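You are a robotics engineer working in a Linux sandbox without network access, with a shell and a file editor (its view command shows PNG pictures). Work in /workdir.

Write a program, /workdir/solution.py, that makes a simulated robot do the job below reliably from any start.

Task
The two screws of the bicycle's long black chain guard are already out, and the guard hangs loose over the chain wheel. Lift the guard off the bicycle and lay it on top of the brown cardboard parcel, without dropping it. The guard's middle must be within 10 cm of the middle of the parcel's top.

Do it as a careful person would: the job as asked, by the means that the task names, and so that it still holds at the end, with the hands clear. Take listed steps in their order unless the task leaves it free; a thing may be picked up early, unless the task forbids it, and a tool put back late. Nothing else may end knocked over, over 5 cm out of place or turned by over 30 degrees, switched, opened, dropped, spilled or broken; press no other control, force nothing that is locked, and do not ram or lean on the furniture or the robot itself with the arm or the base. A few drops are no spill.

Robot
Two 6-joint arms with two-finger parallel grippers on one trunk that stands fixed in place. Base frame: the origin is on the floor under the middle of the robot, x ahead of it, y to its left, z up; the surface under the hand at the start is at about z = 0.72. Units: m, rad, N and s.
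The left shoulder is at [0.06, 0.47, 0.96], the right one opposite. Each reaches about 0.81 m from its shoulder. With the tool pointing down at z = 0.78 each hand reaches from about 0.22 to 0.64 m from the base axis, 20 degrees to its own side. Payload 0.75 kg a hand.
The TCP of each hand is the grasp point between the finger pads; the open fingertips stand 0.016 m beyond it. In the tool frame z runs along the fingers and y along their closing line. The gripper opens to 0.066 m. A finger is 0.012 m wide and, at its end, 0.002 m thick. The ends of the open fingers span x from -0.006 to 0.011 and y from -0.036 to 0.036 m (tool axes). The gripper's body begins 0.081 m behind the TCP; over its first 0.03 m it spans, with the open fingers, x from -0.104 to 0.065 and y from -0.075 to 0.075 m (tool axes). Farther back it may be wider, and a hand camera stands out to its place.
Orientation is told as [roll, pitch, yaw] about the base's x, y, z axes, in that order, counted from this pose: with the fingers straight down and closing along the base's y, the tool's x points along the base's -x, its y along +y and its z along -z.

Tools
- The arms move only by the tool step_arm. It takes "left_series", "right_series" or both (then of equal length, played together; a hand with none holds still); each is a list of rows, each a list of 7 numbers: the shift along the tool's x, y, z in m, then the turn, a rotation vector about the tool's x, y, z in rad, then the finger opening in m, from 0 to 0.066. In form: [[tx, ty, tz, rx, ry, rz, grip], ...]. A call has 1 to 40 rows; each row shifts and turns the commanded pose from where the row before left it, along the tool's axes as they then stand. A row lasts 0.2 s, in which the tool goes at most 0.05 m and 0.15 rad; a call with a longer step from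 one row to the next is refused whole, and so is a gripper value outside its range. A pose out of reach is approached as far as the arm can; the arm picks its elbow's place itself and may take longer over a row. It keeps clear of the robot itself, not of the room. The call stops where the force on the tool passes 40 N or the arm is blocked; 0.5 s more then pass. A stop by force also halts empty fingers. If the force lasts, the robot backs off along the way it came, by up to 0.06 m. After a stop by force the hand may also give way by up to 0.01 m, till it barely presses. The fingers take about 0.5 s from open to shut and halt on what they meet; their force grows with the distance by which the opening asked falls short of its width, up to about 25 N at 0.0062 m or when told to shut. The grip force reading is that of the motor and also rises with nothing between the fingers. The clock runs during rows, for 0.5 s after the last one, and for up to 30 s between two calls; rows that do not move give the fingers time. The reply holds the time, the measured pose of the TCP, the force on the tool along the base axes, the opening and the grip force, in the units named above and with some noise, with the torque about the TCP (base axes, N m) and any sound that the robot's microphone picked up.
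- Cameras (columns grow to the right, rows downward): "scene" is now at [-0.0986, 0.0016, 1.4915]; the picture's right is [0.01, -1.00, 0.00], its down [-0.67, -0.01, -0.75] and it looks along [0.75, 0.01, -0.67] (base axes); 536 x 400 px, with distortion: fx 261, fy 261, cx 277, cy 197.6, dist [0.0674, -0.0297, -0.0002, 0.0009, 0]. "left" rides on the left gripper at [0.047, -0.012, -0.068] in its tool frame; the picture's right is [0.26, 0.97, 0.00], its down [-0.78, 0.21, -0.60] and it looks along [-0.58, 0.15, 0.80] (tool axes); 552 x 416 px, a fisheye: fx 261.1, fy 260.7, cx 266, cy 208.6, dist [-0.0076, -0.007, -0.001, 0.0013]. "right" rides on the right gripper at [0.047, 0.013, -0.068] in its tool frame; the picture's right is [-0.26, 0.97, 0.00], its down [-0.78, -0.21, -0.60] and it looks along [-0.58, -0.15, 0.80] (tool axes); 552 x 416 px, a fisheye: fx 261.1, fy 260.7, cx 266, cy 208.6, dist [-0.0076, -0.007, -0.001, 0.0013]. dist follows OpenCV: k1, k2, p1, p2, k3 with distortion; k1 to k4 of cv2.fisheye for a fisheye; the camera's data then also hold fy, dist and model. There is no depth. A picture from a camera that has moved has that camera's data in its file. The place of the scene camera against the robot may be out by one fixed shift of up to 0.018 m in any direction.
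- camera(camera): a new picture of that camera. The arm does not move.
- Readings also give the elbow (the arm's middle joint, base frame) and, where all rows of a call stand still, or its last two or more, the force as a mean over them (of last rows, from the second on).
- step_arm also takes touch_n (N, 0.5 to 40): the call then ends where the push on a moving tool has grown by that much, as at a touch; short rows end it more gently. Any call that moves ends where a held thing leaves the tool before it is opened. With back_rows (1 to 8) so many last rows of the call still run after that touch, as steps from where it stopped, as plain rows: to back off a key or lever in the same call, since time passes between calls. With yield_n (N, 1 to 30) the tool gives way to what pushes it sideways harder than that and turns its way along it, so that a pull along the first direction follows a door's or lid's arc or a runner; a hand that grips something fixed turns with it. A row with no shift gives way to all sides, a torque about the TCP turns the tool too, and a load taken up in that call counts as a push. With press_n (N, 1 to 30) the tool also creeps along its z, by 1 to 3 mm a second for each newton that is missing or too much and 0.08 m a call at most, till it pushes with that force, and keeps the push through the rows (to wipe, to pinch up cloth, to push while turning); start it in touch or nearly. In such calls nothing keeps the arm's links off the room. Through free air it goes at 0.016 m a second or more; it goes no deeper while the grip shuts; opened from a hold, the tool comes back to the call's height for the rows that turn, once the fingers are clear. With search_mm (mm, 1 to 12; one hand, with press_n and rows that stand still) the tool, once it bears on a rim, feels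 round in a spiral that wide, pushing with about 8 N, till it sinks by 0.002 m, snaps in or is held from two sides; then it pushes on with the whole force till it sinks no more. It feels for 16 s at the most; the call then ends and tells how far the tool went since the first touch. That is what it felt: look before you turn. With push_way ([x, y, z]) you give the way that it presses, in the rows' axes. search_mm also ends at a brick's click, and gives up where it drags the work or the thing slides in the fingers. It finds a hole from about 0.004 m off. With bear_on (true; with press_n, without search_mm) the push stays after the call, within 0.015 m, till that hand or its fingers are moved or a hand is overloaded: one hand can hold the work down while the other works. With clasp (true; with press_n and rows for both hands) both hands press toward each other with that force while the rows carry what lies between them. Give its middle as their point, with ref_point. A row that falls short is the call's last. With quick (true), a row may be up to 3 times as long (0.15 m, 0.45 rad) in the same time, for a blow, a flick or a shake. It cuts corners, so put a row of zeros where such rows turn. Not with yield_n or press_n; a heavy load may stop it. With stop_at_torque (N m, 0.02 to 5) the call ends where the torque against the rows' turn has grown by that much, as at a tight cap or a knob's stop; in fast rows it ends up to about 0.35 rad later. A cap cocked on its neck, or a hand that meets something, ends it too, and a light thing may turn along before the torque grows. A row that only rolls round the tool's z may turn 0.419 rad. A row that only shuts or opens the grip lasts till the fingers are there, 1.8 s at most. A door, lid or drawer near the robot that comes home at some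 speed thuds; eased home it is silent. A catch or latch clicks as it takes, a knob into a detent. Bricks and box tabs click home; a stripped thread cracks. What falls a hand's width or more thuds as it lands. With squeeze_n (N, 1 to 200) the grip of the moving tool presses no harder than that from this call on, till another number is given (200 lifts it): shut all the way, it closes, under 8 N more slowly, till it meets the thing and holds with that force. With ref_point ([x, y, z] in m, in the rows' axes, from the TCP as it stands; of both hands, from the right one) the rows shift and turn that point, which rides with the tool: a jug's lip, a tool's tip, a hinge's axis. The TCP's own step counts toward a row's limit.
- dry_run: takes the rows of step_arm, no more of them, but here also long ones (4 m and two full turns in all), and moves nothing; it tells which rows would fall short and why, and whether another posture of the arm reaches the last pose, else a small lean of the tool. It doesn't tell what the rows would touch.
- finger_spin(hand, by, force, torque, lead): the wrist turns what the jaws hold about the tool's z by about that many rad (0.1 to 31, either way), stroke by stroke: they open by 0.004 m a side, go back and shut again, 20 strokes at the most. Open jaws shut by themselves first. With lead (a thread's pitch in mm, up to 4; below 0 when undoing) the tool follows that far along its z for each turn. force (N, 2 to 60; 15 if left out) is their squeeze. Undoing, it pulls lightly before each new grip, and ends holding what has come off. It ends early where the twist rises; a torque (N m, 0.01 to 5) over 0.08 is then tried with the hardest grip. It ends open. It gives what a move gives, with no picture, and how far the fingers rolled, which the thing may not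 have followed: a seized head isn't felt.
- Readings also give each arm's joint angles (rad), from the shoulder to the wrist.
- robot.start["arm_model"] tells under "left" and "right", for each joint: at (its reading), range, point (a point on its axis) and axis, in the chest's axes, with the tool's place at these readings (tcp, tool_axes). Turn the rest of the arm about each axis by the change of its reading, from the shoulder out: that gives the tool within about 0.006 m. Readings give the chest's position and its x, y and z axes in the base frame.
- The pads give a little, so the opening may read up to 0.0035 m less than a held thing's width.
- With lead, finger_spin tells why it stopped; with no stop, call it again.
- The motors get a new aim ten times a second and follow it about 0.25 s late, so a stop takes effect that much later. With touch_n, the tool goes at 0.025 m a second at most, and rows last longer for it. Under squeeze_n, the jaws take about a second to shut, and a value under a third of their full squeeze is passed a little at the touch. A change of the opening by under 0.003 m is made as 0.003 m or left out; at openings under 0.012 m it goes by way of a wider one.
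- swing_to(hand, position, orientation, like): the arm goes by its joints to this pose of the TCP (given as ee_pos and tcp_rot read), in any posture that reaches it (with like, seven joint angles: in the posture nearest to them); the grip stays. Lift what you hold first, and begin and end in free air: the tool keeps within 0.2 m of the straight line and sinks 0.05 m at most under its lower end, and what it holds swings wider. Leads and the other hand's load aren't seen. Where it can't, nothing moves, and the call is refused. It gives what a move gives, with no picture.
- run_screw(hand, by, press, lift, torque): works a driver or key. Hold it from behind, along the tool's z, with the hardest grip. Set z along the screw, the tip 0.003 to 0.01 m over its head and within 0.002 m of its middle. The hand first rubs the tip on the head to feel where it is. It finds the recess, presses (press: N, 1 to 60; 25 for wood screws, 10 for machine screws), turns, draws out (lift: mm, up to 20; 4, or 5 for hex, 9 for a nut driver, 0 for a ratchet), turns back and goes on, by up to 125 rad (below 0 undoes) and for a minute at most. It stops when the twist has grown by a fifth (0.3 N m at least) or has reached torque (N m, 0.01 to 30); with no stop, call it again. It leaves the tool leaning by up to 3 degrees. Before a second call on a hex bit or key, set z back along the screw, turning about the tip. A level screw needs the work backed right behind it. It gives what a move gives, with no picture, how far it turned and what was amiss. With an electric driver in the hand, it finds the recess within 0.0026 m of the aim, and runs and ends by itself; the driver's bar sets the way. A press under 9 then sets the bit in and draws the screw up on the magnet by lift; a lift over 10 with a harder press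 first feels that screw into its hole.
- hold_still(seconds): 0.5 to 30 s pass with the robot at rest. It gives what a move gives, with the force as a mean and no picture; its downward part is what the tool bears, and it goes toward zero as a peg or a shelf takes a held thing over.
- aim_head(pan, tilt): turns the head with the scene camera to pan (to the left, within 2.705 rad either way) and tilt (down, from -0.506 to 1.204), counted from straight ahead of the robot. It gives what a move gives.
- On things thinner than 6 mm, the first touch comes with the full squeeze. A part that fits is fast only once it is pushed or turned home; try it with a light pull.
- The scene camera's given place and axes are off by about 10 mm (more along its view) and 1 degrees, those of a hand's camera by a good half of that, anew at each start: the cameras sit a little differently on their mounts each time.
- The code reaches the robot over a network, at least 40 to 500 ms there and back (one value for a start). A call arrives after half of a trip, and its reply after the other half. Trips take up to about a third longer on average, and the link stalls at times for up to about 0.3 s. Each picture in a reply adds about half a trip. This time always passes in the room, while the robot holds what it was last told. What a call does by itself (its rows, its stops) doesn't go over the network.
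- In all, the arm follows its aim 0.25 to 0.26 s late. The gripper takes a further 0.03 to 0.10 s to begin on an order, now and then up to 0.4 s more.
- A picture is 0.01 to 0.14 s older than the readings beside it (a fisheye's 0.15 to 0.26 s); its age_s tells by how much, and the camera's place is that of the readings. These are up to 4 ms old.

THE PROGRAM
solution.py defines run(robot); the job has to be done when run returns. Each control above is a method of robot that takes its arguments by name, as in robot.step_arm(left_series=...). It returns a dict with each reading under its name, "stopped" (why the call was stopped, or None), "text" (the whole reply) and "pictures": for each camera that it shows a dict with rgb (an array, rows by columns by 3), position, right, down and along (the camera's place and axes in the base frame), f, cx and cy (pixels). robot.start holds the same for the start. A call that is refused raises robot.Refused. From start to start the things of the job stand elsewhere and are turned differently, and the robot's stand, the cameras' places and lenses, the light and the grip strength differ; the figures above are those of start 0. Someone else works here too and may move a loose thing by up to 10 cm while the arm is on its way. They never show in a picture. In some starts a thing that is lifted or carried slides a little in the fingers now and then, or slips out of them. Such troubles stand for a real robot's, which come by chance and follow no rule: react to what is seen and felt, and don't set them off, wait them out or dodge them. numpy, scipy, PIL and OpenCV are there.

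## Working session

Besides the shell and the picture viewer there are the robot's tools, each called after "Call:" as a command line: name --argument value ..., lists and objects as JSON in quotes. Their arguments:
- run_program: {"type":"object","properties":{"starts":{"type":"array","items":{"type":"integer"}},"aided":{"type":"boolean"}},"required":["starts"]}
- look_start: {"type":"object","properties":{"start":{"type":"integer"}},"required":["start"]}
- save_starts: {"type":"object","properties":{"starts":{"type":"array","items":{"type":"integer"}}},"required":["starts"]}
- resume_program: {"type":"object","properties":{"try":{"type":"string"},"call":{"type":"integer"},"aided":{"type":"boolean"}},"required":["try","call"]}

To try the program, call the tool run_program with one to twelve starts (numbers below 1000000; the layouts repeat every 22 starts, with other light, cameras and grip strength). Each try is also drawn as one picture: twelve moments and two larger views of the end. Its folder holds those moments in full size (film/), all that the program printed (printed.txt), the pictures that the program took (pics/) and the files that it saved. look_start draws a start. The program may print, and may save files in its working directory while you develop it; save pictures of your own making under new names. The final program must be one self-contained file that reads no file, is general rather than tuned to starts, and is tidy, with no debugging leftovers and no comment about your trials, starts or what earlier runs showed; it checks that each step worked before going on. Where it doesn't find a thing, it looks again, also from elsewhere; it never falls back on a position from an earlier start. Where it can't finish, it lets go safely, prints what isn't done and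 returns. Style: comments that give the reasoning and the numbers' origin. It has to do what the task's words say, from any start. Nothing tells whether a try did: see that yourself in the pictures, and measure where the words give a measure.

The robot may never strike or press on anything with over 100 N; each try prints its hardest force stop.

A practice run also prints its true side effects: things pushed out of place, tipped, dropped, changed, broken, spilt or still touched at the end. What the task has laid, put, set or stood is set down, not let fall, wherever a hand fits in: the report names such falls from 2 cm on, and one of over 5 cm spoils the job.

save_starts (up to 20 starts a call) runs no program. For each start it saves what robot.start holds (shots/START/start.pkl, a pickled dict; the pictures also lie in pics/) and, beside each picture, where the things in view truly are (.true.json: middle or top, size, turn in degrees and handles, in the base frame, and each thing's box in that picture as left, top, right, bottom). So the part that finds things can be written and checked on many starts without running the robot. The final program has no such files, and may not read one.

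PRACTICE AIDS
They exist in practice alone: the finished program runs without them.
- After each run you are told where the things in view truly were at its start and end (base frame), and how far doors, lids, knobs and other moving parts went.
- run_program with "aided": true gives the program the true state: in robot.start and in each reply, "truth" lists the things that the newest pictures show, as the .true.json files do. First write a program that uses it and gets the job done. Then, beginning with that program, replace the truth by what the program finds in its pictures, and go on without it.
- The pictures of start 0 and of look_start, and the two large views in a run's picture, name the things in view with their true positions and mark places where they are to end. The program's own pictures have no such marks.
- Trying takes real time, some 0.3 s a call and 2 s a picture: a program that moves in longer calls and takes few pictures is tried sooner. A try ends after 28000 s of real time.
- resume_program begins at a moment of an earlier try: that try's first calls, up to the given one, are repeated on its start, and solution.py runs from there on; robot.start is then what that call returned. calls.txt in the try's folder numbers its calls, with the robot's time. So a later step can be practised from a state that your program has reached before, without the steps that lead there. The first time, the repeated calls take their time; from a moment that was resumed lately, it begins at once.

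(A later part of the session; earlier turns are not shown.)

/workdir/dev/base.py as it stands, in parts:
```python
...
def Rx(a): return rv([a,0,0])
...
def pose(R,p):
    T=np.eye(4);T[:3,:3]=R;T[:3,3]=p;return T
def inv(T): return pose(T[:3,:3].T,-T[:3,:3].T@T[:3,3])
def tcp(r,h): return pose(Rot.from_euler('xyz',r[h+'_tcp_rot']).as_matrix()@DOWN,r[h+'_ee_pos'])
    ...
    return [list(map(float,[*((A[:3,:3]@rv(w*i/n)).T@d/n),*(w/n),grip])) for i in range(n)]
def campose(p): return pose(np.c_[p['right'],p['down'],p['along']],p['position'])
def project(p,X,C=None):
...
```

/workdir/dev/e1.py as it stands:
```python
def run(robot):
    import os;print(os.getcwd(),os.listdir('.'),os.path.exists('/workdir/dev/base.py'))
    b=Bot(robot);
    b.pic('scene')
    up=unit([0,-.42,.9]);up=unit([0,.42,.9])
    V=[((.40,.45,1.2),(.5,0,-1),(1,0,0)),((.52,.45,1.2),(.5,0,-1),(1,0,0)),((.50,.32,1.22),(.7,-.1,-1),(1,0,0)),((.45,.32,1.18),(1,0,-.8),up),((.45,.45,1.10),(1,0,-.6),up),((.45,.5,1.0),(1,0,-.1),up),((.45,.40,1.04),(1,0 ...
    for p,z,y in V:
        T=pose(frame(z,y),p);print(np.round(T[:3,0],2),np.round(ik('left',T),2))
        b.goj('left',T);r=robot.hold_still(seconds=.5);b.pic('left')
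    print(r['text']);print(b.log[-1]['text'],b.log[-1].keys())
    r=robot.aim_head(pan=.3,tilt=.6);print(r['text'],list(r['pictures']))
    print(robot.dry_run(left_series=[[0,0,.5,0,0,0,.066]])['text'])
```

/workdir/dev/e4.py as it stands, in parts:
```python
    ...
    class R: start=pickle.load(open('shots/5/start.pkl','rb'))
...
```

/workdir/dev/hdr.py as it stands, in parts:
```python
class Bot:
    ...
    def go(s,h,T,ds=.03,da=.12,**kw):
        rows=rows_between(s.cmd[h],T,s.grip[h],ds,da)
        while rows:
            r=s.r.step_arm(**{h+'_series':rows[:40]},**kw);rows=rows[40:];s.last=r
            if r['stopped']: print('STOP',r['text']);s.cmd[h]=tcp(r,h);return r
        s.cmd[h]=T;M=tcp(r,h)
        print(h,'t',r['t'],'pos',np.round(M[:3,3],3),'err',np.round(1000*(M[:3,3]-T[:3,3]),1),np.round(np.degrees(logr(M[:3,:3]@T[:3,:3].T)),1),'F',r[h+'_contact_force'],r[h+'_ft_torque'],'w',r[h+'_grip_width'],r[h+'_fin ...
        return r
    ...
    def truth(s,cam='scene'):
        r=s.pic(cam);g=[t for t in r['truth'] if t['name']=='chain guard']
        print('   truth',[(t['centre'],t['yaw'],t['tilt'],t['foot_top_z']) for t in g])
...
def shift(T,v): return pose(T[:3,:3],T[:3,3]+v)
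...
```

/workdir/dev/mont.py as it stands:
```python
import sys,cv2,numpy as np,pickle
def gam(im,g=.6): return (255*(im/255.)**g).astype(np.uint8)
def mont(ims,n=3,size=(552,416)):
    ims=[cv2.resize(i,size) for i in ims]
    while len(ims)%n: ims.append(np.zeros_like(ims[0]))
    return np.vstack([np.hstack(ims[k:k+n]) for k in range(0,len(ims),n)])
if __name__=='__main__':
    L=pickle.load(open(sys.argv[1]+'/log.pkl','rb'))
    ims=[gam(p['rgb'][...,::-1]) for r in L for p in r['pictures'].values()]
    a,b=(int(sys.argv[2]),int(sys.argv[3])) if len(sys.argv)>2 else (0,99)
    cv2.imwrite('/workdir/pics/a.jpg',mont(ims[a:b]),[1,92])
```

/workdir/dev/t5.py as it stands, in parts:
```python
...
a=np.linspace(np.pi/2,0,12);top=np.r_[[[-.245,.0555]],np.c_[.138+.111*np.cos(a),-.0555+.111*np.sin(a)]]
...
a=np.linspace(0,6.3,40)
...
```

View /workdir/pics/a.jpg

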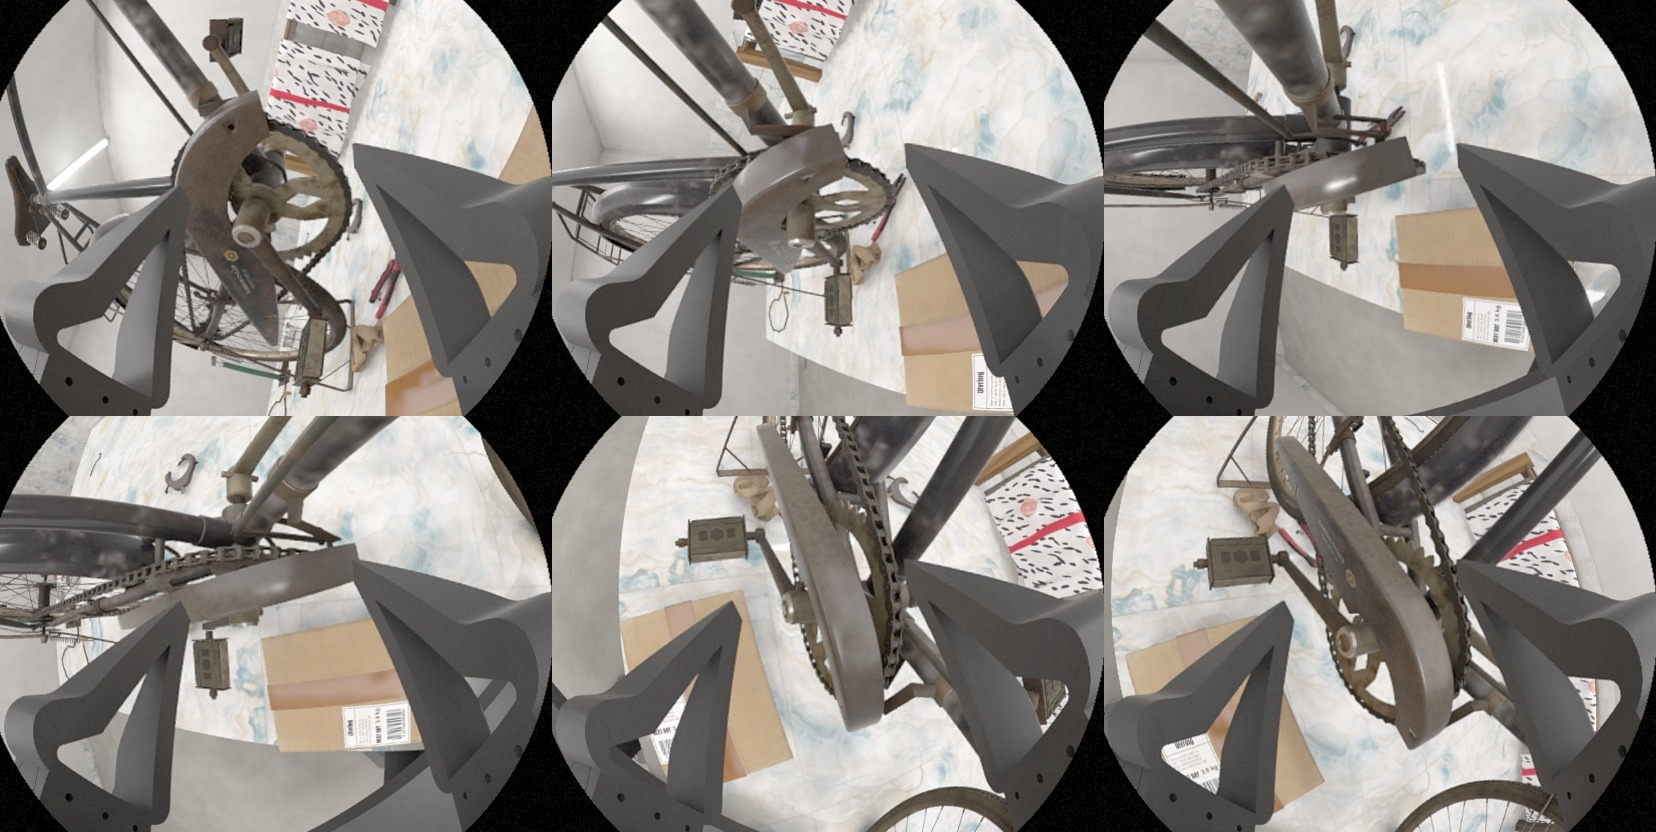

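```bash
cd /workdir; cat runs/007_start0/calls.txt | tr '\n' ';'; cat > dev/e5.py <<'E'
def run(robot):
    b=Bot(robot);h='left';b.grip[h]=0
    for i in range(5):
        C=b.cmd[h];b.go(h,pose(Rx(-.07)@C[:3,:3],C[:3,3]+[-.002,0,.01]),ds=.005,da=.02);b.truth(h)
    for i in range(3):
        b.go(h,shift(b.cmd[h],[-.03,0,.02]),ds=.01);b.truth(h)
    b.truth()
E
cat dev/base.py dev/hdr.py dev/e5.py > solution.py
```

```text
1 3.8 s step_arm;2 7.7 s step_arm;3 8.7 s step_arm;4 9.5 s step_arm;5 9.6 s camera;6 11.0 s step_arm;7 11.0 s camera;8 12.6 s step_arm;9 14.2 s hold_still;10 14.2 s camera;11 14.3 s camera;12 16.1 s step_arm;13 16.2 s camera;14 16.4 s camera;15 17.8 s step_arm;16 17.9 s camera;17 18.0 s camera;18 19.1 s step_arm;19 19.2 s camera;20 19.3 s camera;
```

Call:
resume_program --try "runs/007_start0" --call 9 --aided true

```text
start 0: the program ran to its end; ended at 26 s after 17 calls; force stops 0; side effects: chain guard is still touched; picture: runs/009_start0/film.png
truly, at the start (base frame, m): chain guard middle [0.605, 0.323, 1.022], turned -92.0 degrees; parcel middle [0.441, -0.056, 0.795], turned 61.0 degrees; rear guard bracket middle [0.599, 0.437, 1.11], turned to 0.0 degrees (shut 0.0, open 0.0); right pedal middle [0.512, 0.332, 0.942], turned to 0.0 degrees (shut 0.0, open 360.0); front wheel middle [0.622, -0.421, 1.063], turned to -0.6 degrees (shut 0.0, open 360.0); rear sprocket middle [0.615, 0.697, 1.112], turned to -2.3 degrees (shut 0.0, open 360.0); rear brake stirrup middle [0.659, 0.342, 1.053], slid to -0.0 (shut 0.0, open 0.004); rear wheel middle [0.662, 0.697, 1.112], turned to 0.0 degrees (shut 0.0, open 360.0); flat screwdriver middle [0.406, -0.474, 0.731], turned -30.0 degrees
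truly, at the end (base frame, m): chain guard middle [0.52, 0.318, 1.126], turned -86.0 degrees; parcel middle [0.441, -0.056, 0.795], turned 61.0 degrees; rear guard bracket middle [0.599, 0.437, 1.11], turned to -0.0 degrees (shut 0.0, open 0.0); right pedal middle [0.512, 0.332, 0.942], turned to 0.0 degrees (shut 0.0, open 360.0); rear brake stirrup middle [0.659, 0.342, 1.053], slid to -0.0 (shut 0.0, open 0.004); rear sprocket middle [0.615, 0.697, 1.112], turned to -2.4 degrees (shut 0.0, open 360.0); stand catch middle [0.58, 0.731, 1.092], turned to -0.0 degrees (shut 0.0, open 90.0); rear wheel middle [0.662, 0.697, 1.112], turned to 0.0 degrees (shut 0.0, open 360.0); pedal crank middle [0.649, 0.197, 1.058], turned to -1.0 degrees (shut 0.0, open 360.0); bicycle stand middle [0.661, 0.68, 0.887], turned to -0.0 degrees (shut 0.0, open 72.0); front wheel middle [0.622, -0.421, 1.062], turned to -0.6 degrees (shut 0.0, open 360.0); brown rag middle [0.624, 0.564, 0.735], its own corners [[0.673, 0.585, 0.721], [0.655, 0.665, 0.72], [0.601, 0.58, 0.721], [0.684, 0.513, 0.722]], 25% lying open; front guard bracket middle [0.607, 0.1, 1.087], turned to 0.0 degrees (shut 0.0, open 0.0); bicycle middle [0.662, 0.424, 1.34], turned -90.0 degrees; flat screwdriver middle [0.406, -0.474, 0.731], turned -30.0 degrees; pliers handle middle [0.737, 0.436, 0.729], turned to -0.0 degrees (shut -13.0, open 22.0)
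truly, parts that move: rear guard bracket turns from 0 (shut) to 0 (open) degrees: 0 at the start, 0 to 0 on the way, -0 at the end; right pedal turns from 0 (shut) to 360 (open) degrees: 0 at the start, 0 to 0 on the way, 0 at the end; front wheel turns from 0 (shut) to 360 (open) degrees: -0.6 at the start, -0.6 to -0.6 on the way, -0.6 at the end; rear sprocket turns from 0 (shut) to 360 (open) degrees: -2.3 at the start, -2.4 to -2.3 on the way, -2.4 at the end; rear brake stirrup slides from 0 (shut) to 4 (open) mm: -0 at the start, -0 to -0 on the way, -0 at the end; rear wheel turns from 0 (shut) to 360 (open) degrees: 0 at the start, 0 to 0 on the way, 0 at the end; pedal crank turns from 0 (shut) to 360 (open) degrees: -1 at the start, -1 to -1 on the way, -1 at the end; bicycle stand turns from 0 (shut) to 72 (open) degrees: -0 at the start, -0 to -0 on the way, -0 at the end
left t 15.5 pos [0.595 0.474 0.985] err [  2.3   0.4 -11.1] [ 2.4  0.6 -0. ] F [0.3, 0.2, -9.8] [0.56, -1.08, 0.04] w 0.0422 25.1 q [ 0.    0.37  2.16  0.04 -1.02 -1.23] []
   truth [([0.605, 0.324, 1.023], -92.0, 106, [0.869, 1.178])]
left t 17.0 pos [0.595 0.475 0.984] err [  4.4   1.4 -21.4] [3.1 2.1 0.2] F [12.8, 1.0, -17.4] [0.82, -1.06, 0.06] w 0.0431 25.1 q [ 0.    0.35  2.16  0.05 -0.98 -1.18] []
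   truth [([0.605, 0.324, 1.023], -92.0, 106, [0.869, 1.178])]
left t 18.5 pos [0.592 0.475 0.988] err [  3.7   1.3 -27.7] [3.5 3.2 0.4] F [10.4, 1.0, -19.2] [0.87, -0.6, -0.13] w 0.0425 24.8 q [ 0.01  0.33  2.17  0.07 -0.94 -1.13] []
   truth [([0.603, 0.323, 1.031], -91.0, 103, [0.872, 1.19])]
left t 20.0 pos [0.59  0.474 0.997] err [  3.7   0.9 -28.9] [3.6 3.2 0.2] F [7.8, -0.2, -19.6] [0.79, -0.64, -0.03] w 0.0416 23.9 q [ 0.01  0.3   2.17  0.07 -0.91 -1.06] []
   truth [([0.603, 0.325, 1.049], -90.0, 99, [0.879, 1.219])]
left t 21.4 pos [0.589 0.473 0.999] err [  3.9   0.  -36.8] [4.3 4.3 0. ] F [11.4, 1.5, -23.3] [1.12, -0.63, -0.3] w 0.0418 24.1 q [ 0.02  0.27  2.18  0.09 -0.87 -1.02] []
   truth [([0.6, 0.323, 1.052], -90.0, 97, [0.88, 1.224])]
left t 22.9 pos [0.561 0.471 1.037] err [  6.4  -2.1 -19.1] [3.  2.1 0.1] F [16.7, -0.9, -13.8] [0.84, -0.39, -0.08] w 0.0418 24.1 q [ 0.03  0.13  2.26  0.1  -0.85 -1.  ] []
   truth [([0.58, 0.318, 1.079], -87.0, 89, [0.921, 1.238])]
left t 24.4 pos [0.531 0.472 1.059] err [  6.4  -1.2 -16.5] [2.6 1.8 0. ] F [16.9, -1.2, -12.6] [0.64, -0.36, 0.09] w 0.0418 24.2 q [ 0.03 -0.01  2.35  0.1  -0.8  -1.  ] []
   truth [([0.55, 0.318, 1.103], -87.0, 89, [0.943, 1.263])]
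left t 25.9 pos [0.501 0.472 1.082] err [  6.4  -0.9 -14.1] [ 2.6  1.6 -0. ] F [17.1, 1.6, -10.2] [0.69, -0.42, -0.01] w 0.0418 23.8 q [ 0.03 -0.16  2.42  0.11 -0.73 -1.01] []
   truth [([0.52, 0.318, 1.126], -86.0, 89, [0.965, 1.287])]
   truth [([0.52, 0.318, 1.126], -86.0, 89, [0.965, 1.286])]
```

```bash
cd /workdir; python3 - <<'E'
import sys;sys.path.insert(0,'dev')
from mont import *
L=pickle.load(open('runs/009_start0/log.pkl','rb'))
ims=[gam(p['rgb'][...,::-1]) for r in L for p in r['pictures'].values()]
cv2.imwrite('pics/a.jpg',mont([ims[i] for i in (0,2,4,5,7,8)]),[1,90])
E
```

```text
(no output)
```

View /workdir/pics/a.jpg

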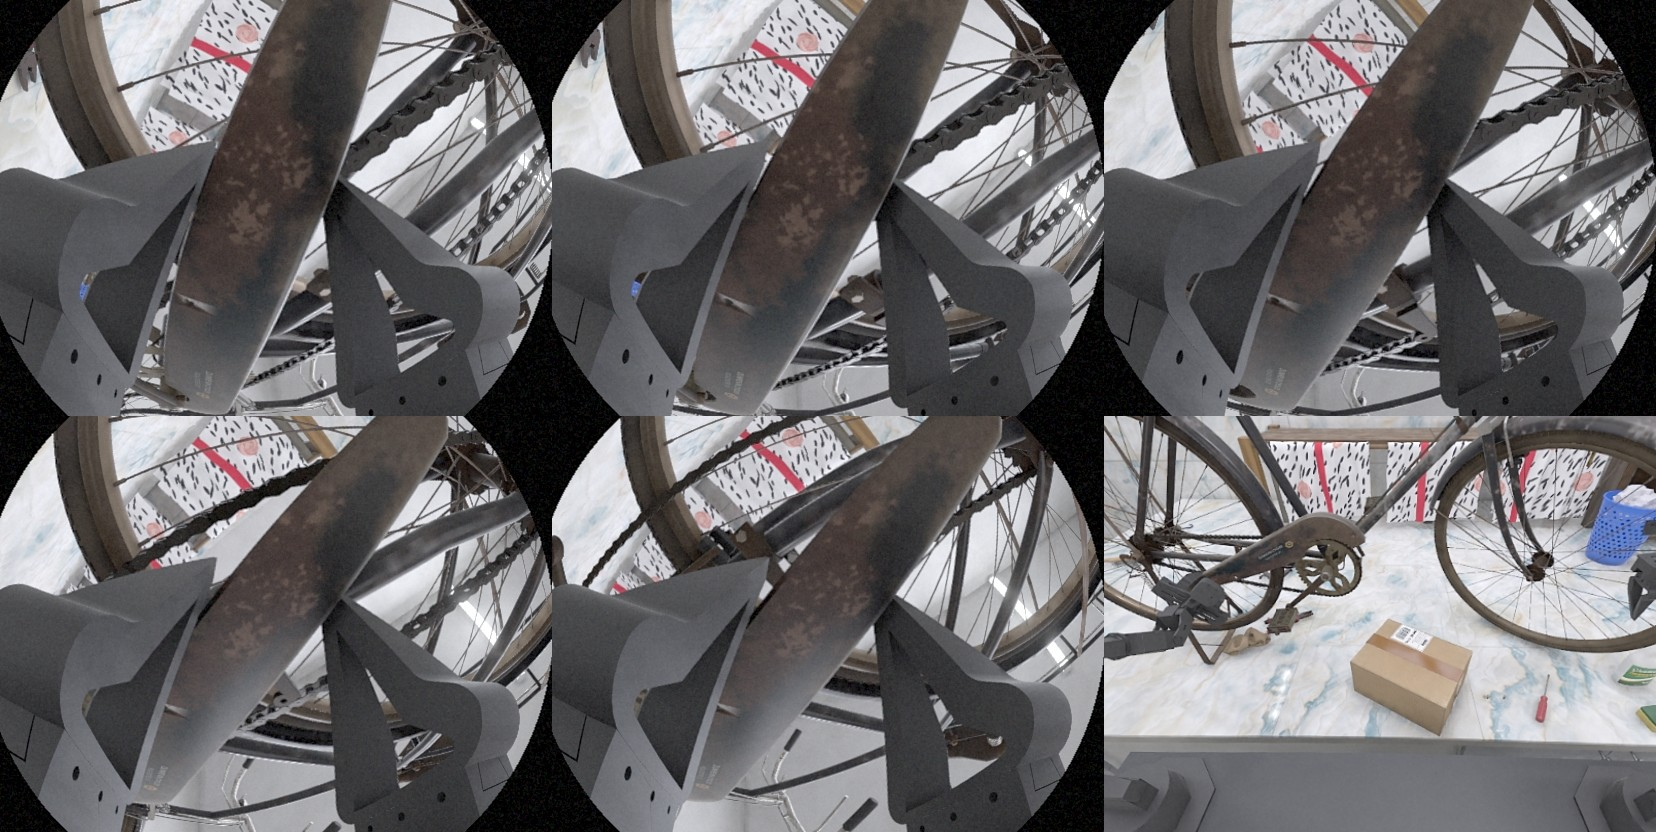

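```bash
cd /workdir; python3 - <<'E'
import sys;sys.path.insert(0,'dev')
from mont import *
ims=[]
for c in ('left','right'):
    A=np.array([pickle.load(open(f'shots/{i}/start.pkl','rb'))['pictures'][c]['rgb'] for i in range(40)])
    ims.append(gam(A.mean(0)[...,::-1],.5));ims.append(gam(A[3][...,::-1],.5));ims.append(gam(A[13][...,::-1],.5))
cv2.imwrite('pics/a.jpg',mont(ims),[1,90])
E
```

```text
(no output)
```

View /workdir/pics/a.jpg

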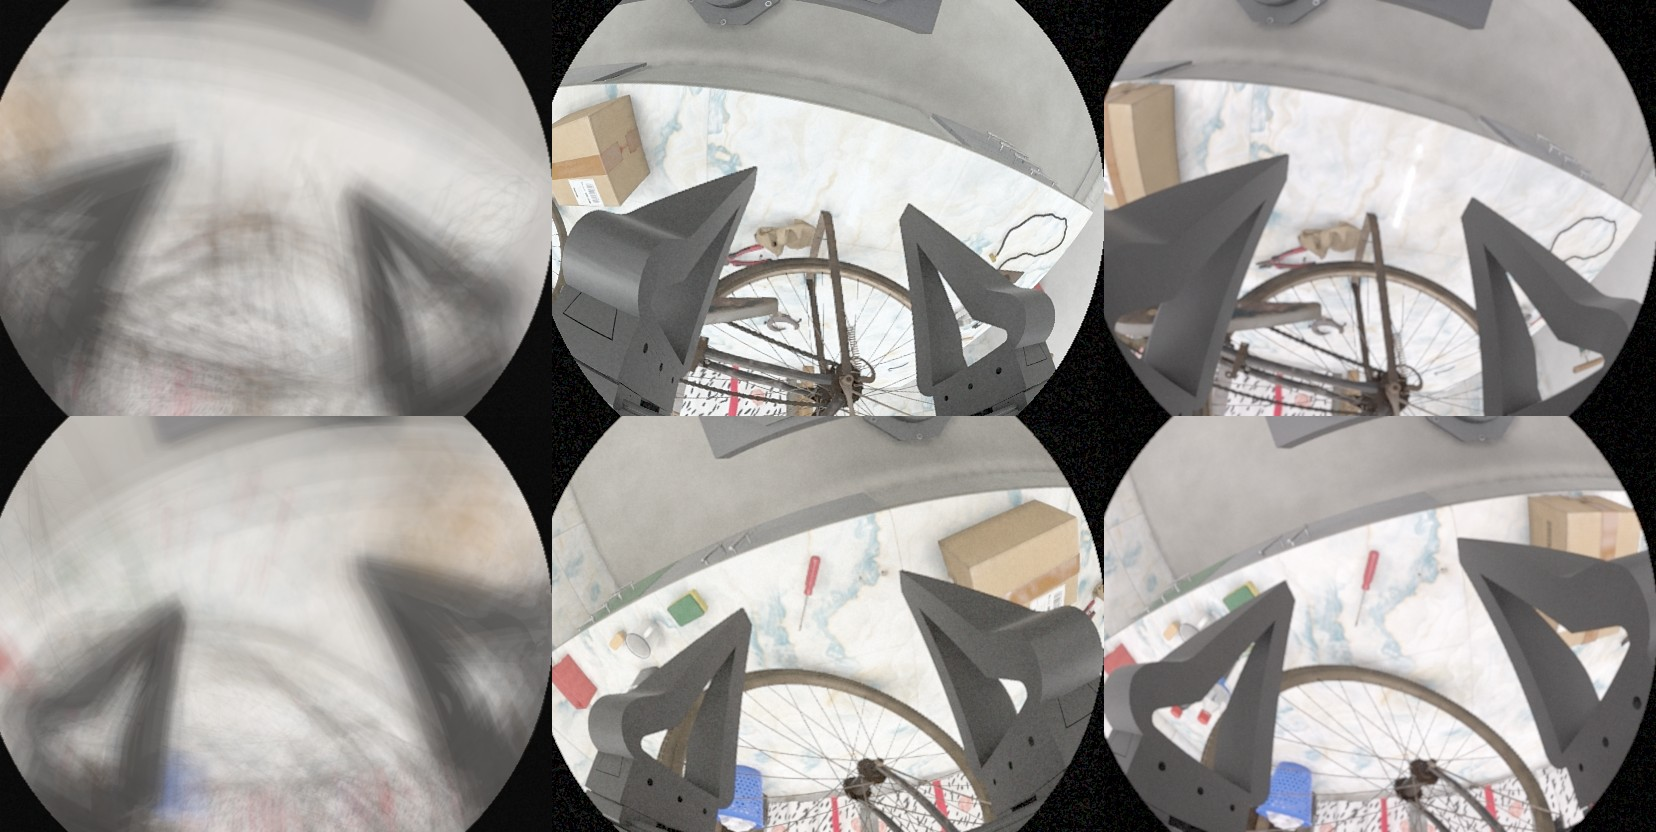

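```bash
cd /workdir/dev; cat > fing.py <<'E'
from base import *
from mont import gam,mont
from scipy.optimize import least_squares
from scipy.ndimage import map_coordinates
def mount(h):
    L=[]
    for i in range(40):
        s=pickle.load(open(f'../shots/{i}/start.pkl','rb'));L.append(inv(tcp(s,h))@campose(s['pictures'][h]))
    M=np.mean(L,0);u,_,v=np.linalg.svd(M[:3,:3]);M[:3,:3]=u@v;return M
if __name__=='__main__':
    ims=[]
    for h in ('left','right'):
        M=mount(h);print(np.round(M,4))
        for i in (3,13):
            p=pickle.load(open(f'../shots/{i}/start.pkl','rb'))['pictures'][h]
            im=cv2.resize(gam(p['rgb'][100:300,100:440,::-1],.5),None,fx=2.5,fy=2.5,interpolation=cv2.INTER_CUBIC)
            for s in (1,-1):
                L=np.array([[.024,s*.050,-.04],[.009,s*.0345,.016],[-.003,s*.033,.016],[-.024,s*.038,-.055]])
                cv2.polylines(im,[np.int32(((project(p,np.concatenate([np.linspace(a,b,8) for a,b in zip(L,L[1:])]),M)+.5-[100,100])*2.5-.5)*8)],False,(0,255,0),1,cv2.LINE_AA,3)
            ims.append(im)
    cv2.imwrite('../pics/a.jpg',mont(ims,2,(850,500)),[1,90])
E
python3 fing.py
```

```text
[[ 2.556e-01 -7.758e-01 -5.769e-01  4.760e-02]
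 [ 9.668e-01  2.053e-01  1.523e-01 -1.270e-02]
 [ 3.000e-04 -5.967e-01  8.025e-01 -6.750e-02]
 [ 0.000e+00  0.000e+00  0.000e+00  1.000e+00]]
[[-2.562e-01 -7.758e-01 -5.767e-01  4.760e-02]
 [ 9.666e-01 -2.054e-01 -1.530e-01  1.280e-02]
 [ 2.000e-04 -5.967e-01  8.025e-01 -6.780e-02]
 [ 0.000e+00  0.000e+00  0.000e+00  1.000e+00]]
```

View /workdir/pics/a.jpg

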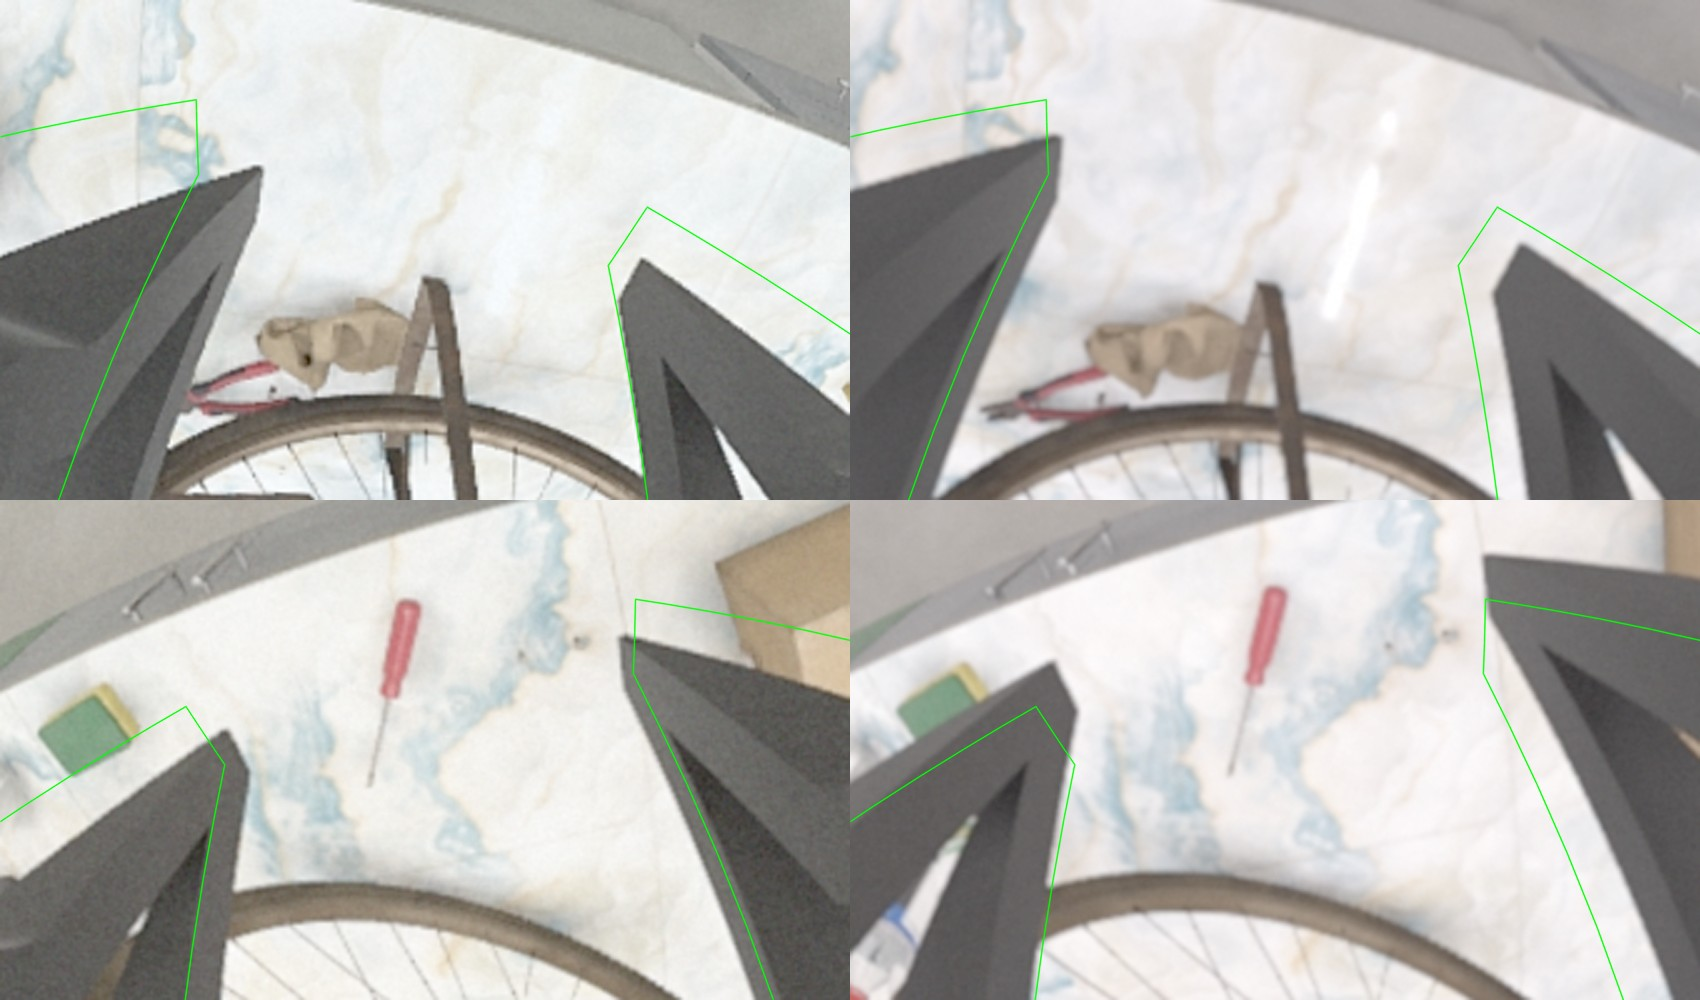

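```bash
cd /workdir/dev; cat > p1_geom.py <<'E'
import cv2
import numpy as np
from scipy.ndimage import map_coordinates
from scipy.spatial.transform import Rotation

X, Y, Z = np.eye(3)
HANDS = ("left", "right")
TABLE = 0.72                                # height of the counter (robot's description)


# ---------------------------------------------------------------- poses (4 x 4 matrices)

def unit(v):
    v = np.asarray(v, float)
    return v / (np.linalg.norm(v, axis=-1, keepdims=True) + 1e-12)


def pose(rotation=np.eye(3), position=(0, 0, 0)):
    T = np.eye(4)
    T[:3, :3], T[:3, 3] = rotation, position
    return T


def turn(vector):
    return Rotation.from_rotvec(vector).as_matrix()


def turn_of(rotation):
    return Rotation.from_matrix(rotation).as_rotvec()


def inverse(T):
    return pose(T[:3, :3].T, -T[:3, :3].T @ T[:3, 3])


def apply(T, points):
    """Points carried by one pose, or by each pose of a stack."""
    points = np.asarray(points)
    moved = np.atleast_2d(points) @ np.swapaxes(T[..., :3, :3], -1, -2) + T[..., None, :3, 3]
    return moved[..., 0, :] if points.ndim == 1 else moved


def shifted(T, by):
    return pose(T[:3, :3], T[:3, 3] + by)


def axes(z, y):
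    """The rotation with this z axis whose y axis is nearest to y."""
    z = unit(z)
    x = unit(np.cross(y, z))
    return np.column_stack([x, np.cross(z, x), z])


def nudged(T, steps, pivot):
    """T after steps (shift, turn about pivot), all in T's own axes; one step or a stack."""
    steps = np.asarray(steps)
    D = np.zeros(steps.shape[:-1] + (4, 4))
    D[..., :3, :3] = turn(steps[..., 3:])
    D[..., :3, 3] = steps[..., :3] + pivot - D[..., :3, :3] @ pivot
    D[..., 3, 3] = 1
    return T @ D


def along(corners, step):
    """Evenly spaced points on a polyline, and the direction at each."""
    corners = np.asarray(corners, float)
    legs = np.diff(corners, axis=0)
    run = np.r_[0, np.cumsum(np.linalg.norm(legs, axis=1))]
    count = max(1, round(run[-1] / step))
    at = (np.arange(count) + 0.5) * run[-1] / count
    points = np.column_stack([np.interp(at, run, c) for c in corners.T])
    return points, unit(legs[np.searchsorted(run, at) - 1])

E
cat > p2_view.py <<'E'

# ---------------------------------------------------------------- pictures

BINS = 16                                   # directions of an edge's bright side


class View:
    """One picture, its lens, and maps of its edges."""

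    def __init__(self, picture):
        self.lens = picture
        frame = np.column_stack([picture["right"], picture["down"], picture["along"]])
        self.place = pose(Rotation.from_matrix(frame).as_matrix(), picture["position"])
        rgb = np.asarray(picture["rgb"], np.float32)
        self.height, self.width = rgb.shape[:2]
        self.usable = np.zeros(rgb.shape[:2], np.uint8)
        self.usable[2:-2, 2:-2] = 1
        if picture.get("model") == "fisheye":   # its picture is black beyond 285 px
            v, u = np.indices(rgb.shape[:2])
            self.usable[np.hypot(u - picture["cx"], v - picture["cy"]) > 278] = 0
        # The counter is white marble, so the brightest tenth gives exposure and colour cast.
        grey = rgb.mean(2)
        white = rgb[grey >= np.percentile(grey[self.usable > 0], 90)].mean(0)
        self.colour = cv2.GaussianBlur(rgb / (white + 1), (0, 0), 1.0)
        self.grey = self.colour.mean(2)
        # The root lifts the weak edges between black parts.
        lifted = np.sqrt(self.grey + 0.01)
        self.slope = [cv2.Sobel(lifted, cv2.CV_32F, *d, scale=1 / 8) for d in ((1, 0), (0, 1))]
        self.fields = {}

    @property
    def eye(self):
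        return self.place[:3, 3]

    def project(self, points):
        """Pixels of base-frame points; what the lens cannot see lands far outside."""
        k = self.lens["dist"]
        x, y, z = np.moveaxis((points - self.eye) @ self.place[:3, :3], -1, 0)
        if self.lens.get("model") == "fisheye":
            r = np.hypot(x, y) + 1e-9
            angle = np.minimum(np.arctan2(r, z), 1.5)
            a2 = angle * angle
            gain = angle * (1 + a2 * (k[0] + a2 * (k[1] + a2 * (k[2] + a2 * k[3])))) / r
            u, v = x * gain, y * gain
        else:
            z = np.maximum(z, 1e-3)
            x, y = x / z, y / z
            r2 = np.minimum(x * x + y * y, 2.5)     # the polynomial folds back farther out
            gain = 1 + r2 * (k[0] + r2 * (k[1] + r2 * k[4]))
            u = x * gain + 2 * k[2] * x * y + k[3] * (r2 + 2 * x * x)
            v = y * gain + 2 * k[3] * x * y + k[2] * (r2 + 2 * y * y)
        return np.stack([self.lens["f"] * u + self.lens["cx"],
                         self.lens["fy"] * v + self.lens["cy"]], -1)

    def rays(self, pixels):
        """Base-frame directions of pixels."""
        lens = self.lens
        K = np.array([[lens["f"], 0, lens["cx"]], [0, lens["fy"], lens["cy"]], [0, 0, 1]])
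        model = cv2.fisheye if lens.get("model") == "fisheye" else cv2
        flat = model.undistortPoints(np.asarray(pixels, float).reshape(-1, 1, 2), K,
                                     np.asarray(lens["dist"], float))[:, 0]
        return unit(np.column_stack([flat, np.ones(len(flat))])) @ self.place[:3, :3].T

    def cell(self, pixels):
        """Row and column of pixels; those outside fall on the unusable border."""
        return (np.clip(pixels[..., 1] + 0.5, 0, self.height - 1).astype(int),
                np.clip(pixels[..., 0] + 0.5, 0, self.width - 1).astype(int))

    def sees(self, points):
        return self.usable[self.cell(self.project(points))] > 0

    def hide(self, points, margin):
        """Marks the hull of these points, widened by margin (px), as blocking the view."""
        hull = cv2.convexHull(np.clip(self.project(points), -3000, 3000).astype(np.int32))
        cv2.fillConvexPoly(self.usable, hull, 0)
        cv2.polylines(self.usable, [hull], True, 0, 2 * margin)
        self.fields = {}

    def field(self, spread):
        """Per direction: how well an edge within about `spread` px supports an outline."""
        if not self.fields:
            gx, gy = self.slope
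            size = np.hypot(gx, gy) + 1e-9
            v, u = np.indices(size.shape, np.float32)
            crest = np.ones(size.shape, bool)
            for side in (1, -1):
                crest &= size >= cv2.remap(size, u + side * gx / size, v + side * gy / size,
                                           cv2.INTER_LINEAR)
            # Saturating at a step of some 4 % of white makes faint and strong edges count alike.
            strength = crest * self.usable * size ** 2 / (size ** 2 + 0.014 ** 2)
            bearing = np.arctan2(gy, gx)
            lobes = np.array([strength * np.exp(12 * (np.cos(bearing - b * 2 * np.pi / BINS) - 1))
                              for b in range(BINS)], np.float32)
            # The background is mostly, but not always, the brighter side.
            self.fields[0] = lobes + 0.6 * np.roll(lobes, BINS // 2, 0)
        if spread not in self.fields:
            lobes = np.array([cv2.GaussianBlur(m, (0, 0), spread) for m in self.fields[0]])
            lobes = np.minimum(lobes * spread * 2.5, 1)
            lobes -= 0.7 * lobes.mean(0)            # clutter fits every direction, so none
            lobes[:, self.usable == 0] = 0.15       # hidden parts speak neither for nor against
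            self.fields[spread] = lobes
        return self.fields[spread]


def edge_strip(corners, outward, step):
    """Rows (point, direction, outward direction) along an edge of a model."""
    points, ahead = along(corners, step)
    out = outward(points, ahead) if callable(outward) else np.broadcast_to(outward, points.shape)
    return np.stack([points, ahead, out], 1)


def outline(view, edges, T):
    """Pixels, outward normals and pixels per metre of model edges at one pose or a stack."""
    at = view.project(apply(T, edges[:, 0]))
    ahead = view.project(apply(T, edges[:, 0] + 1e-3 * edges[:, 1])) - at
    out = view.project(apply(T, edges[:, 0] + 1e-3 * edges[:, 2])) - at
    normal = unit(ahead[..., ::-1] * [1, -1])
    normal *= np.where((normal * out).sum(-1, keepdims=True) < 0, -1, 1)
    return at, normal, 1e3 * np.linalg.norm(ahead, axis=-1)


def bin_of(normal):
    return np.round(np.arctan2(normal[..., 1], normal[..., 0]) * BINS / 2 / np.pi).astype(int) % BINS


def thinned(view, edges, T, count):
    """At most `count` edge points in sight, spread evenly over the picture."""
    at, _, scale = outline(view, edges, T)
    run = np.cumsum(scale * view.usable[view.cell(at)])
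    if run[-1] <= 0:
        return edges[:0]
    return edges[np.unique(np.searchsorted(run, (np.arange(count) + 0.5) * run[-1] / count))]


def leverage(view, edges, T, pivot):
    """Outline, and how many pixels each point moves outward per unit of each step of T."""
    at, normal, _ = outline(view, edges, T)
    moved = view.project(apply(nudged(T, 1e-4 * np.eye(6), pivot), edges[:, 0]))
    return at, normal, ((moved - at) * normal).sum(-1).T / 1e-4


def nearest_edges(view, at, normal, reach):
    """Offset (px) along each normal of the best edge within reach, and its weight."""
    offsets = np.arange(-reach - 1, reach + 1.01, 0.5)
    tangent = normal[:, ::-1] * [1, -1]
    grid = (at[:, None, None] + offsets[:, None, None] * normal[:, None, None]
            + np.arange(-2, 3)[:, None] * tangent[:, None, None])
    gx, gy = (map_coordinates(s, [grid[..., 1], grid[..., 0]], order=1).mean(2) for s in view.slope)
    across = gx * normal[:, :1] + gy * normal[:, 1:]
    size = np.abs(across)
    before, peak, after = size[:, :-2], size[:, 1:-1], size[:, 2:]
    weight = (peak ** 2 / (peak ** 2 + 0.01 ** 2) * (peak >= before) * (peak >= after)
              * (peak / (np.hypot(gx, gy)[:, 1:-1] + 1e-9)) ** 8
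              * np.where(across[:, 1:-1] > 0, 1, 0.7) * np.exp(-(offsets[1:-1] / reach) ** 2))
    best = np.arange(len(at)), weight.argmax(1)
    fine = 0.25 * (after - before)[best] / ((2 * peak - before - after)[best] + 1e-9)
    return offsets[1:-1][best[1]] + np.clip(fine, -0.25, 0.25), weight[best] * view.usable[view.cell(at)]


def align(view, model, T, doubt, pivot=np.zeros(3), spreads=(8, 5, 3, 2), swarm=2500):
    """Moves a model from about T until its outline lies on the picture's edges.

    `doubt` holds the standard deviations of T (shift, turn about pivot; own axes). A swarm
    of poses is narrowed on ever sharper edge maps, which gets past the bicycle's many false
    edges; least squares then gives the last fraction of a pixel. Returns the pose and the
    share of the outline that edges bear out.
    """
    doubt, pivot = np.asarray(doubt, float), np.asarray(pivot, float)
    prior = np.diag(doubt ** -2.0)
    chance = np.random.default_rng(0)
    steps = chance.normal(size=(3 * swarm, 6)) * doubt
    steps[0] = 0
    best = steps[0]
    for spread in np.repeat(spreads, 2):
        now = nudged(T, best, pivot)
        edges = thinned(view, model.edges(apply(inverse(now), view.eye)), now, 110)
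        if len(edges) < 12:
            return T, 0.0
        _, normal, lever = leverage(view, edges, now, pivot)
        poses = nudged(T, steps, pivot)
        cells = view.cell(view.project(apply(poses, edges[:, 0])))
        merit = view.field(spread)[(bin_of(normal), *cells)].mean(1)
        merit -= model.misfit(view, poses) + 0.004 * ((steps / doubt) ** 2).sum(1)
        leaders = steps[np.argsort(-merit)[:swarm // 40]]
        best = leaders[0]
        # Offspring scatter such that their outlines move by about the present spread.
        scatter = np.linalg.inv(lever.T @ lever / len(lever) / (0.4 * spread) ** 2 + 4 * prior)
        steps = np.vstack([leaders, np.repeat(leaders, 40, 0)
                           + chance.normal(size=(40 * len(leaders), 6)) @ np.linalg.cholesky(scatter).T])
    for reach in (4, 3, 3, 2, 2, 2):
        now = nudged(T, best, pivot)
        edges = thinned(view, model.edges(apply(inverse(now), view.eye)), now, 250)
        if len(edges) < 12:
            return T, 0.0
        at, normal, lever = leverage(view, edges, now, pivot)
        offset, weight = nearest_edges(view, at, normal, reach)
        # Neighbouring points err together, so each counts as if it were 3 px uncertain.
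        trust = lever.T * weight / (1 + (2 * offset / reach) ** 2) / 3.0 ** 2
        best = best + np.linalg.solve(trust @ lever + prior, trust @ offset - prior @ best)
    return nudged(T, best, pivot), float(np.mean((weight > 0.25) & (np.abs(offset) < 1.5)))

E
cat > dbg.py <<'E'
import pickle,cv2,numpy as np
def load(*parts):
    ns={}
    for p in parts: exec(compile(open('/workdir/dev/'+p).read(),p,'exec'),ns)
    return ns
def gam(im,g=.55): return (255*(im/255.)**g).astype(np.uint8)
def mont(ims,n=3,size=None):
    size=size or ims[0].shape[1::-1];ims=[cv2.resize(i,size,interpolation=cv2.INTER_AREA) for i in ims]
    while len(ims)%n: ims.append(np.zeros_like(ims[0]))
    return np.vstack([np.hstack(ims[k:k+n]) for k in range(0,len(ims),n)])
def draw(view,sets,s=1,text='',crop=None,mask=True):
    im=gam(np.asarray(view.lens['rgb'])[...,::-1]).copy()
    if mask: im[view.usable==0]=im[view.usable==0]//2+np.uint8([60,0,0])
    im=cv2.resize(im,None,fx=s,fy=s,interpolation=cv2.INTER_CUBIC)
    for P,c in sets:
        for u in (view.project(P)+.5)*s-.5:
            if abs(u).max()<5000: cv2.circle(im,(int(u[0]*8),int(u[1]*8)),5,c,-1,cv2.LINE_AA,3)
    if crop is not None:
        c,w,h=crop;im=cv2.getRectSubPix(im,(int(w*s),int(h*s)),tuple(map(float,np.array(c)*s)))
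    cv2.putText(im,text,(4,16),0,.5,(0,0,0),3);cv2.putText(im,text,(4,16),0,.5,(0,255,255),1)
    return im
def save(im,name='a'): cv2.imwrite(f'/workdir/pics/{name}.jpg',im,[1,88])
E
cat > fing2.py <<'E'
from dbg import *
globals().update(load('p1_geom.py','p2_view.py'))
from fing import mount
from scipy.optimize import least_squares
class Fingers:
    def __init__(s,par,w): s.par=par;s.w=w
    def edges(s,eye=None,step=.001):
        xa,xb,t,zt,xo,yo,xi,yi=s.par;E=[]
        for k in (1,-1):
            m=np.array([1,k,1]);o=np.array([0,k*s.w/2,0])
            A=np.array([xa,t,zt]);B=np.array([xb,0,zt])
            for c,out,n in (([A,[xo,yo,-.02]],(1,k,0),36),([[xa,0,zt],B],Z,10),([B,[xi,yi,-.04]],(-1,-k,0),56)):
                c=np.array(c)*m+o;E.append(edge_strip(c,np.array(out,float),np.linalg.norm(c[1]-c[0])/n))
        return np.concatenate(E)
    def misfit(s,v,p): return 0
par=np.array([.006,-.005,.002,.016,.016,.011,-.021,.004]);V=[]
for h in HANDS:
    M=mount(h)
    for i in range(40):
        v=View(pickle.load(open(f'../shots/{i}/start.pkl','rb'))['pictures'][h]);v.place=M;V.append(v)
for it in range(2):
    Ts=[];S=[]
    for v in V:
        T,s=align(v,Fingers(par,.066),np.eye(4),[.005,.005,.007,.01,.01,.01],v.eye,swarm=600);Ts.append(T);S.append(s);v.fields={}
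    print(np.round(np.percentile(S,[0,10,50]),2))
    x=np.array([np.r_[apply(T,v.eye)-v.eye,turn_of(T[:3,:3])] for T,v in zip(Ts,V)]);sd=np.array([.005,.005,.007,.01,.01,.01])
    for reach in (6,6,4,3,2,2,2):
        n=len(V);H=np.zeros((6*n+8,)*2);g=np.zeros(6*n+8);R=[]
        for k,v in enumerate(V):
            T=nudged(np.eye(4),x[k],v.eye);E=Fingers(par,.066).edges();at,nr,J=leverage(v,E,T,v.eye);off,w=nearest_edges(v,at,nr,reach)
            Jp=np.array([((v.project(apply(T,Fingers(par+1e-5*e,.066).edges()[:,0]))-at)*nr).sum(1)/1e-5 for e in np.eye(8)]).T
            w=w/(1+(2*off/reach)**2)/4;J=np.c_[J,Jp];ix=np.r_[6*k:6*k+6,6*n:6*n+8];H[np.ix_(ix,ix)]+=J.T*w@J;g[ix]+=J.T*w@off;R.append(off[w>.05])
            H[6*k:6*k+6,6*k:6*k+6]+=np.diag(sd**-2);g[6*k:6*k+6]-=x[k]/sd**2
        H[6*n:,6*n:]+=np.eye(8)*1e4
        d=np.linalg.solve(H,g);x+=d[:6*n].reshape(n,6);par=par+d[6*n:]
    print(np.round(par*1000,1),np.concatenate(R).std(),'\n',np.round(x[:40].mean(0)*1000,1),np.round(x[40:].mean(0)*1000,1),np.round(x.std(0)*1000,1),np.round(abs(x).max(0)*1000,1))
o=np.argsort(S)[:6]
save(mont([draw(V[k],[(apply(nudged(np.eye(4),x[k],V[k].eye),Fingers(par,.066).edges()[:,0]),(0,255,0))],1,f'{k} {S[k]:.2f}') for k in o]))
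E
time python3 fing2.py
```

```text
[0.71 0.78 0.87]
[  8.6  -1.    2.   17.2  16.3  17.5 -21.2   5.4] 0.21109090966435776 
 [-0.4 -0.4 -0.2  1.7 -0.3 -0.6] [ 0.4  0.3  0.2  1.1  0.3 -0.5] [4.5 3.3 4.5 5.  4.4 7. ] [12.1  8.4  9.5 14.9 11.5 28.4]
[0.8  0.88 0.95]
[  8.5  -1.    2.2  17.4  16.2  17.7 -21.4   5.4] 0.2040468508951249 
 [-0.4 -0.2 -0.   1.7 -0.4  0.2] [ 0.4  0.4  0.   1.2  0.4 -0.2] [4.5 3.3 4.5 5.  4.5 6.1] [12.1  8.4  9.6 14.8 11.5 18.5]
real	0m53.002s
user	0m47.190s
sys	0m6.069s
```

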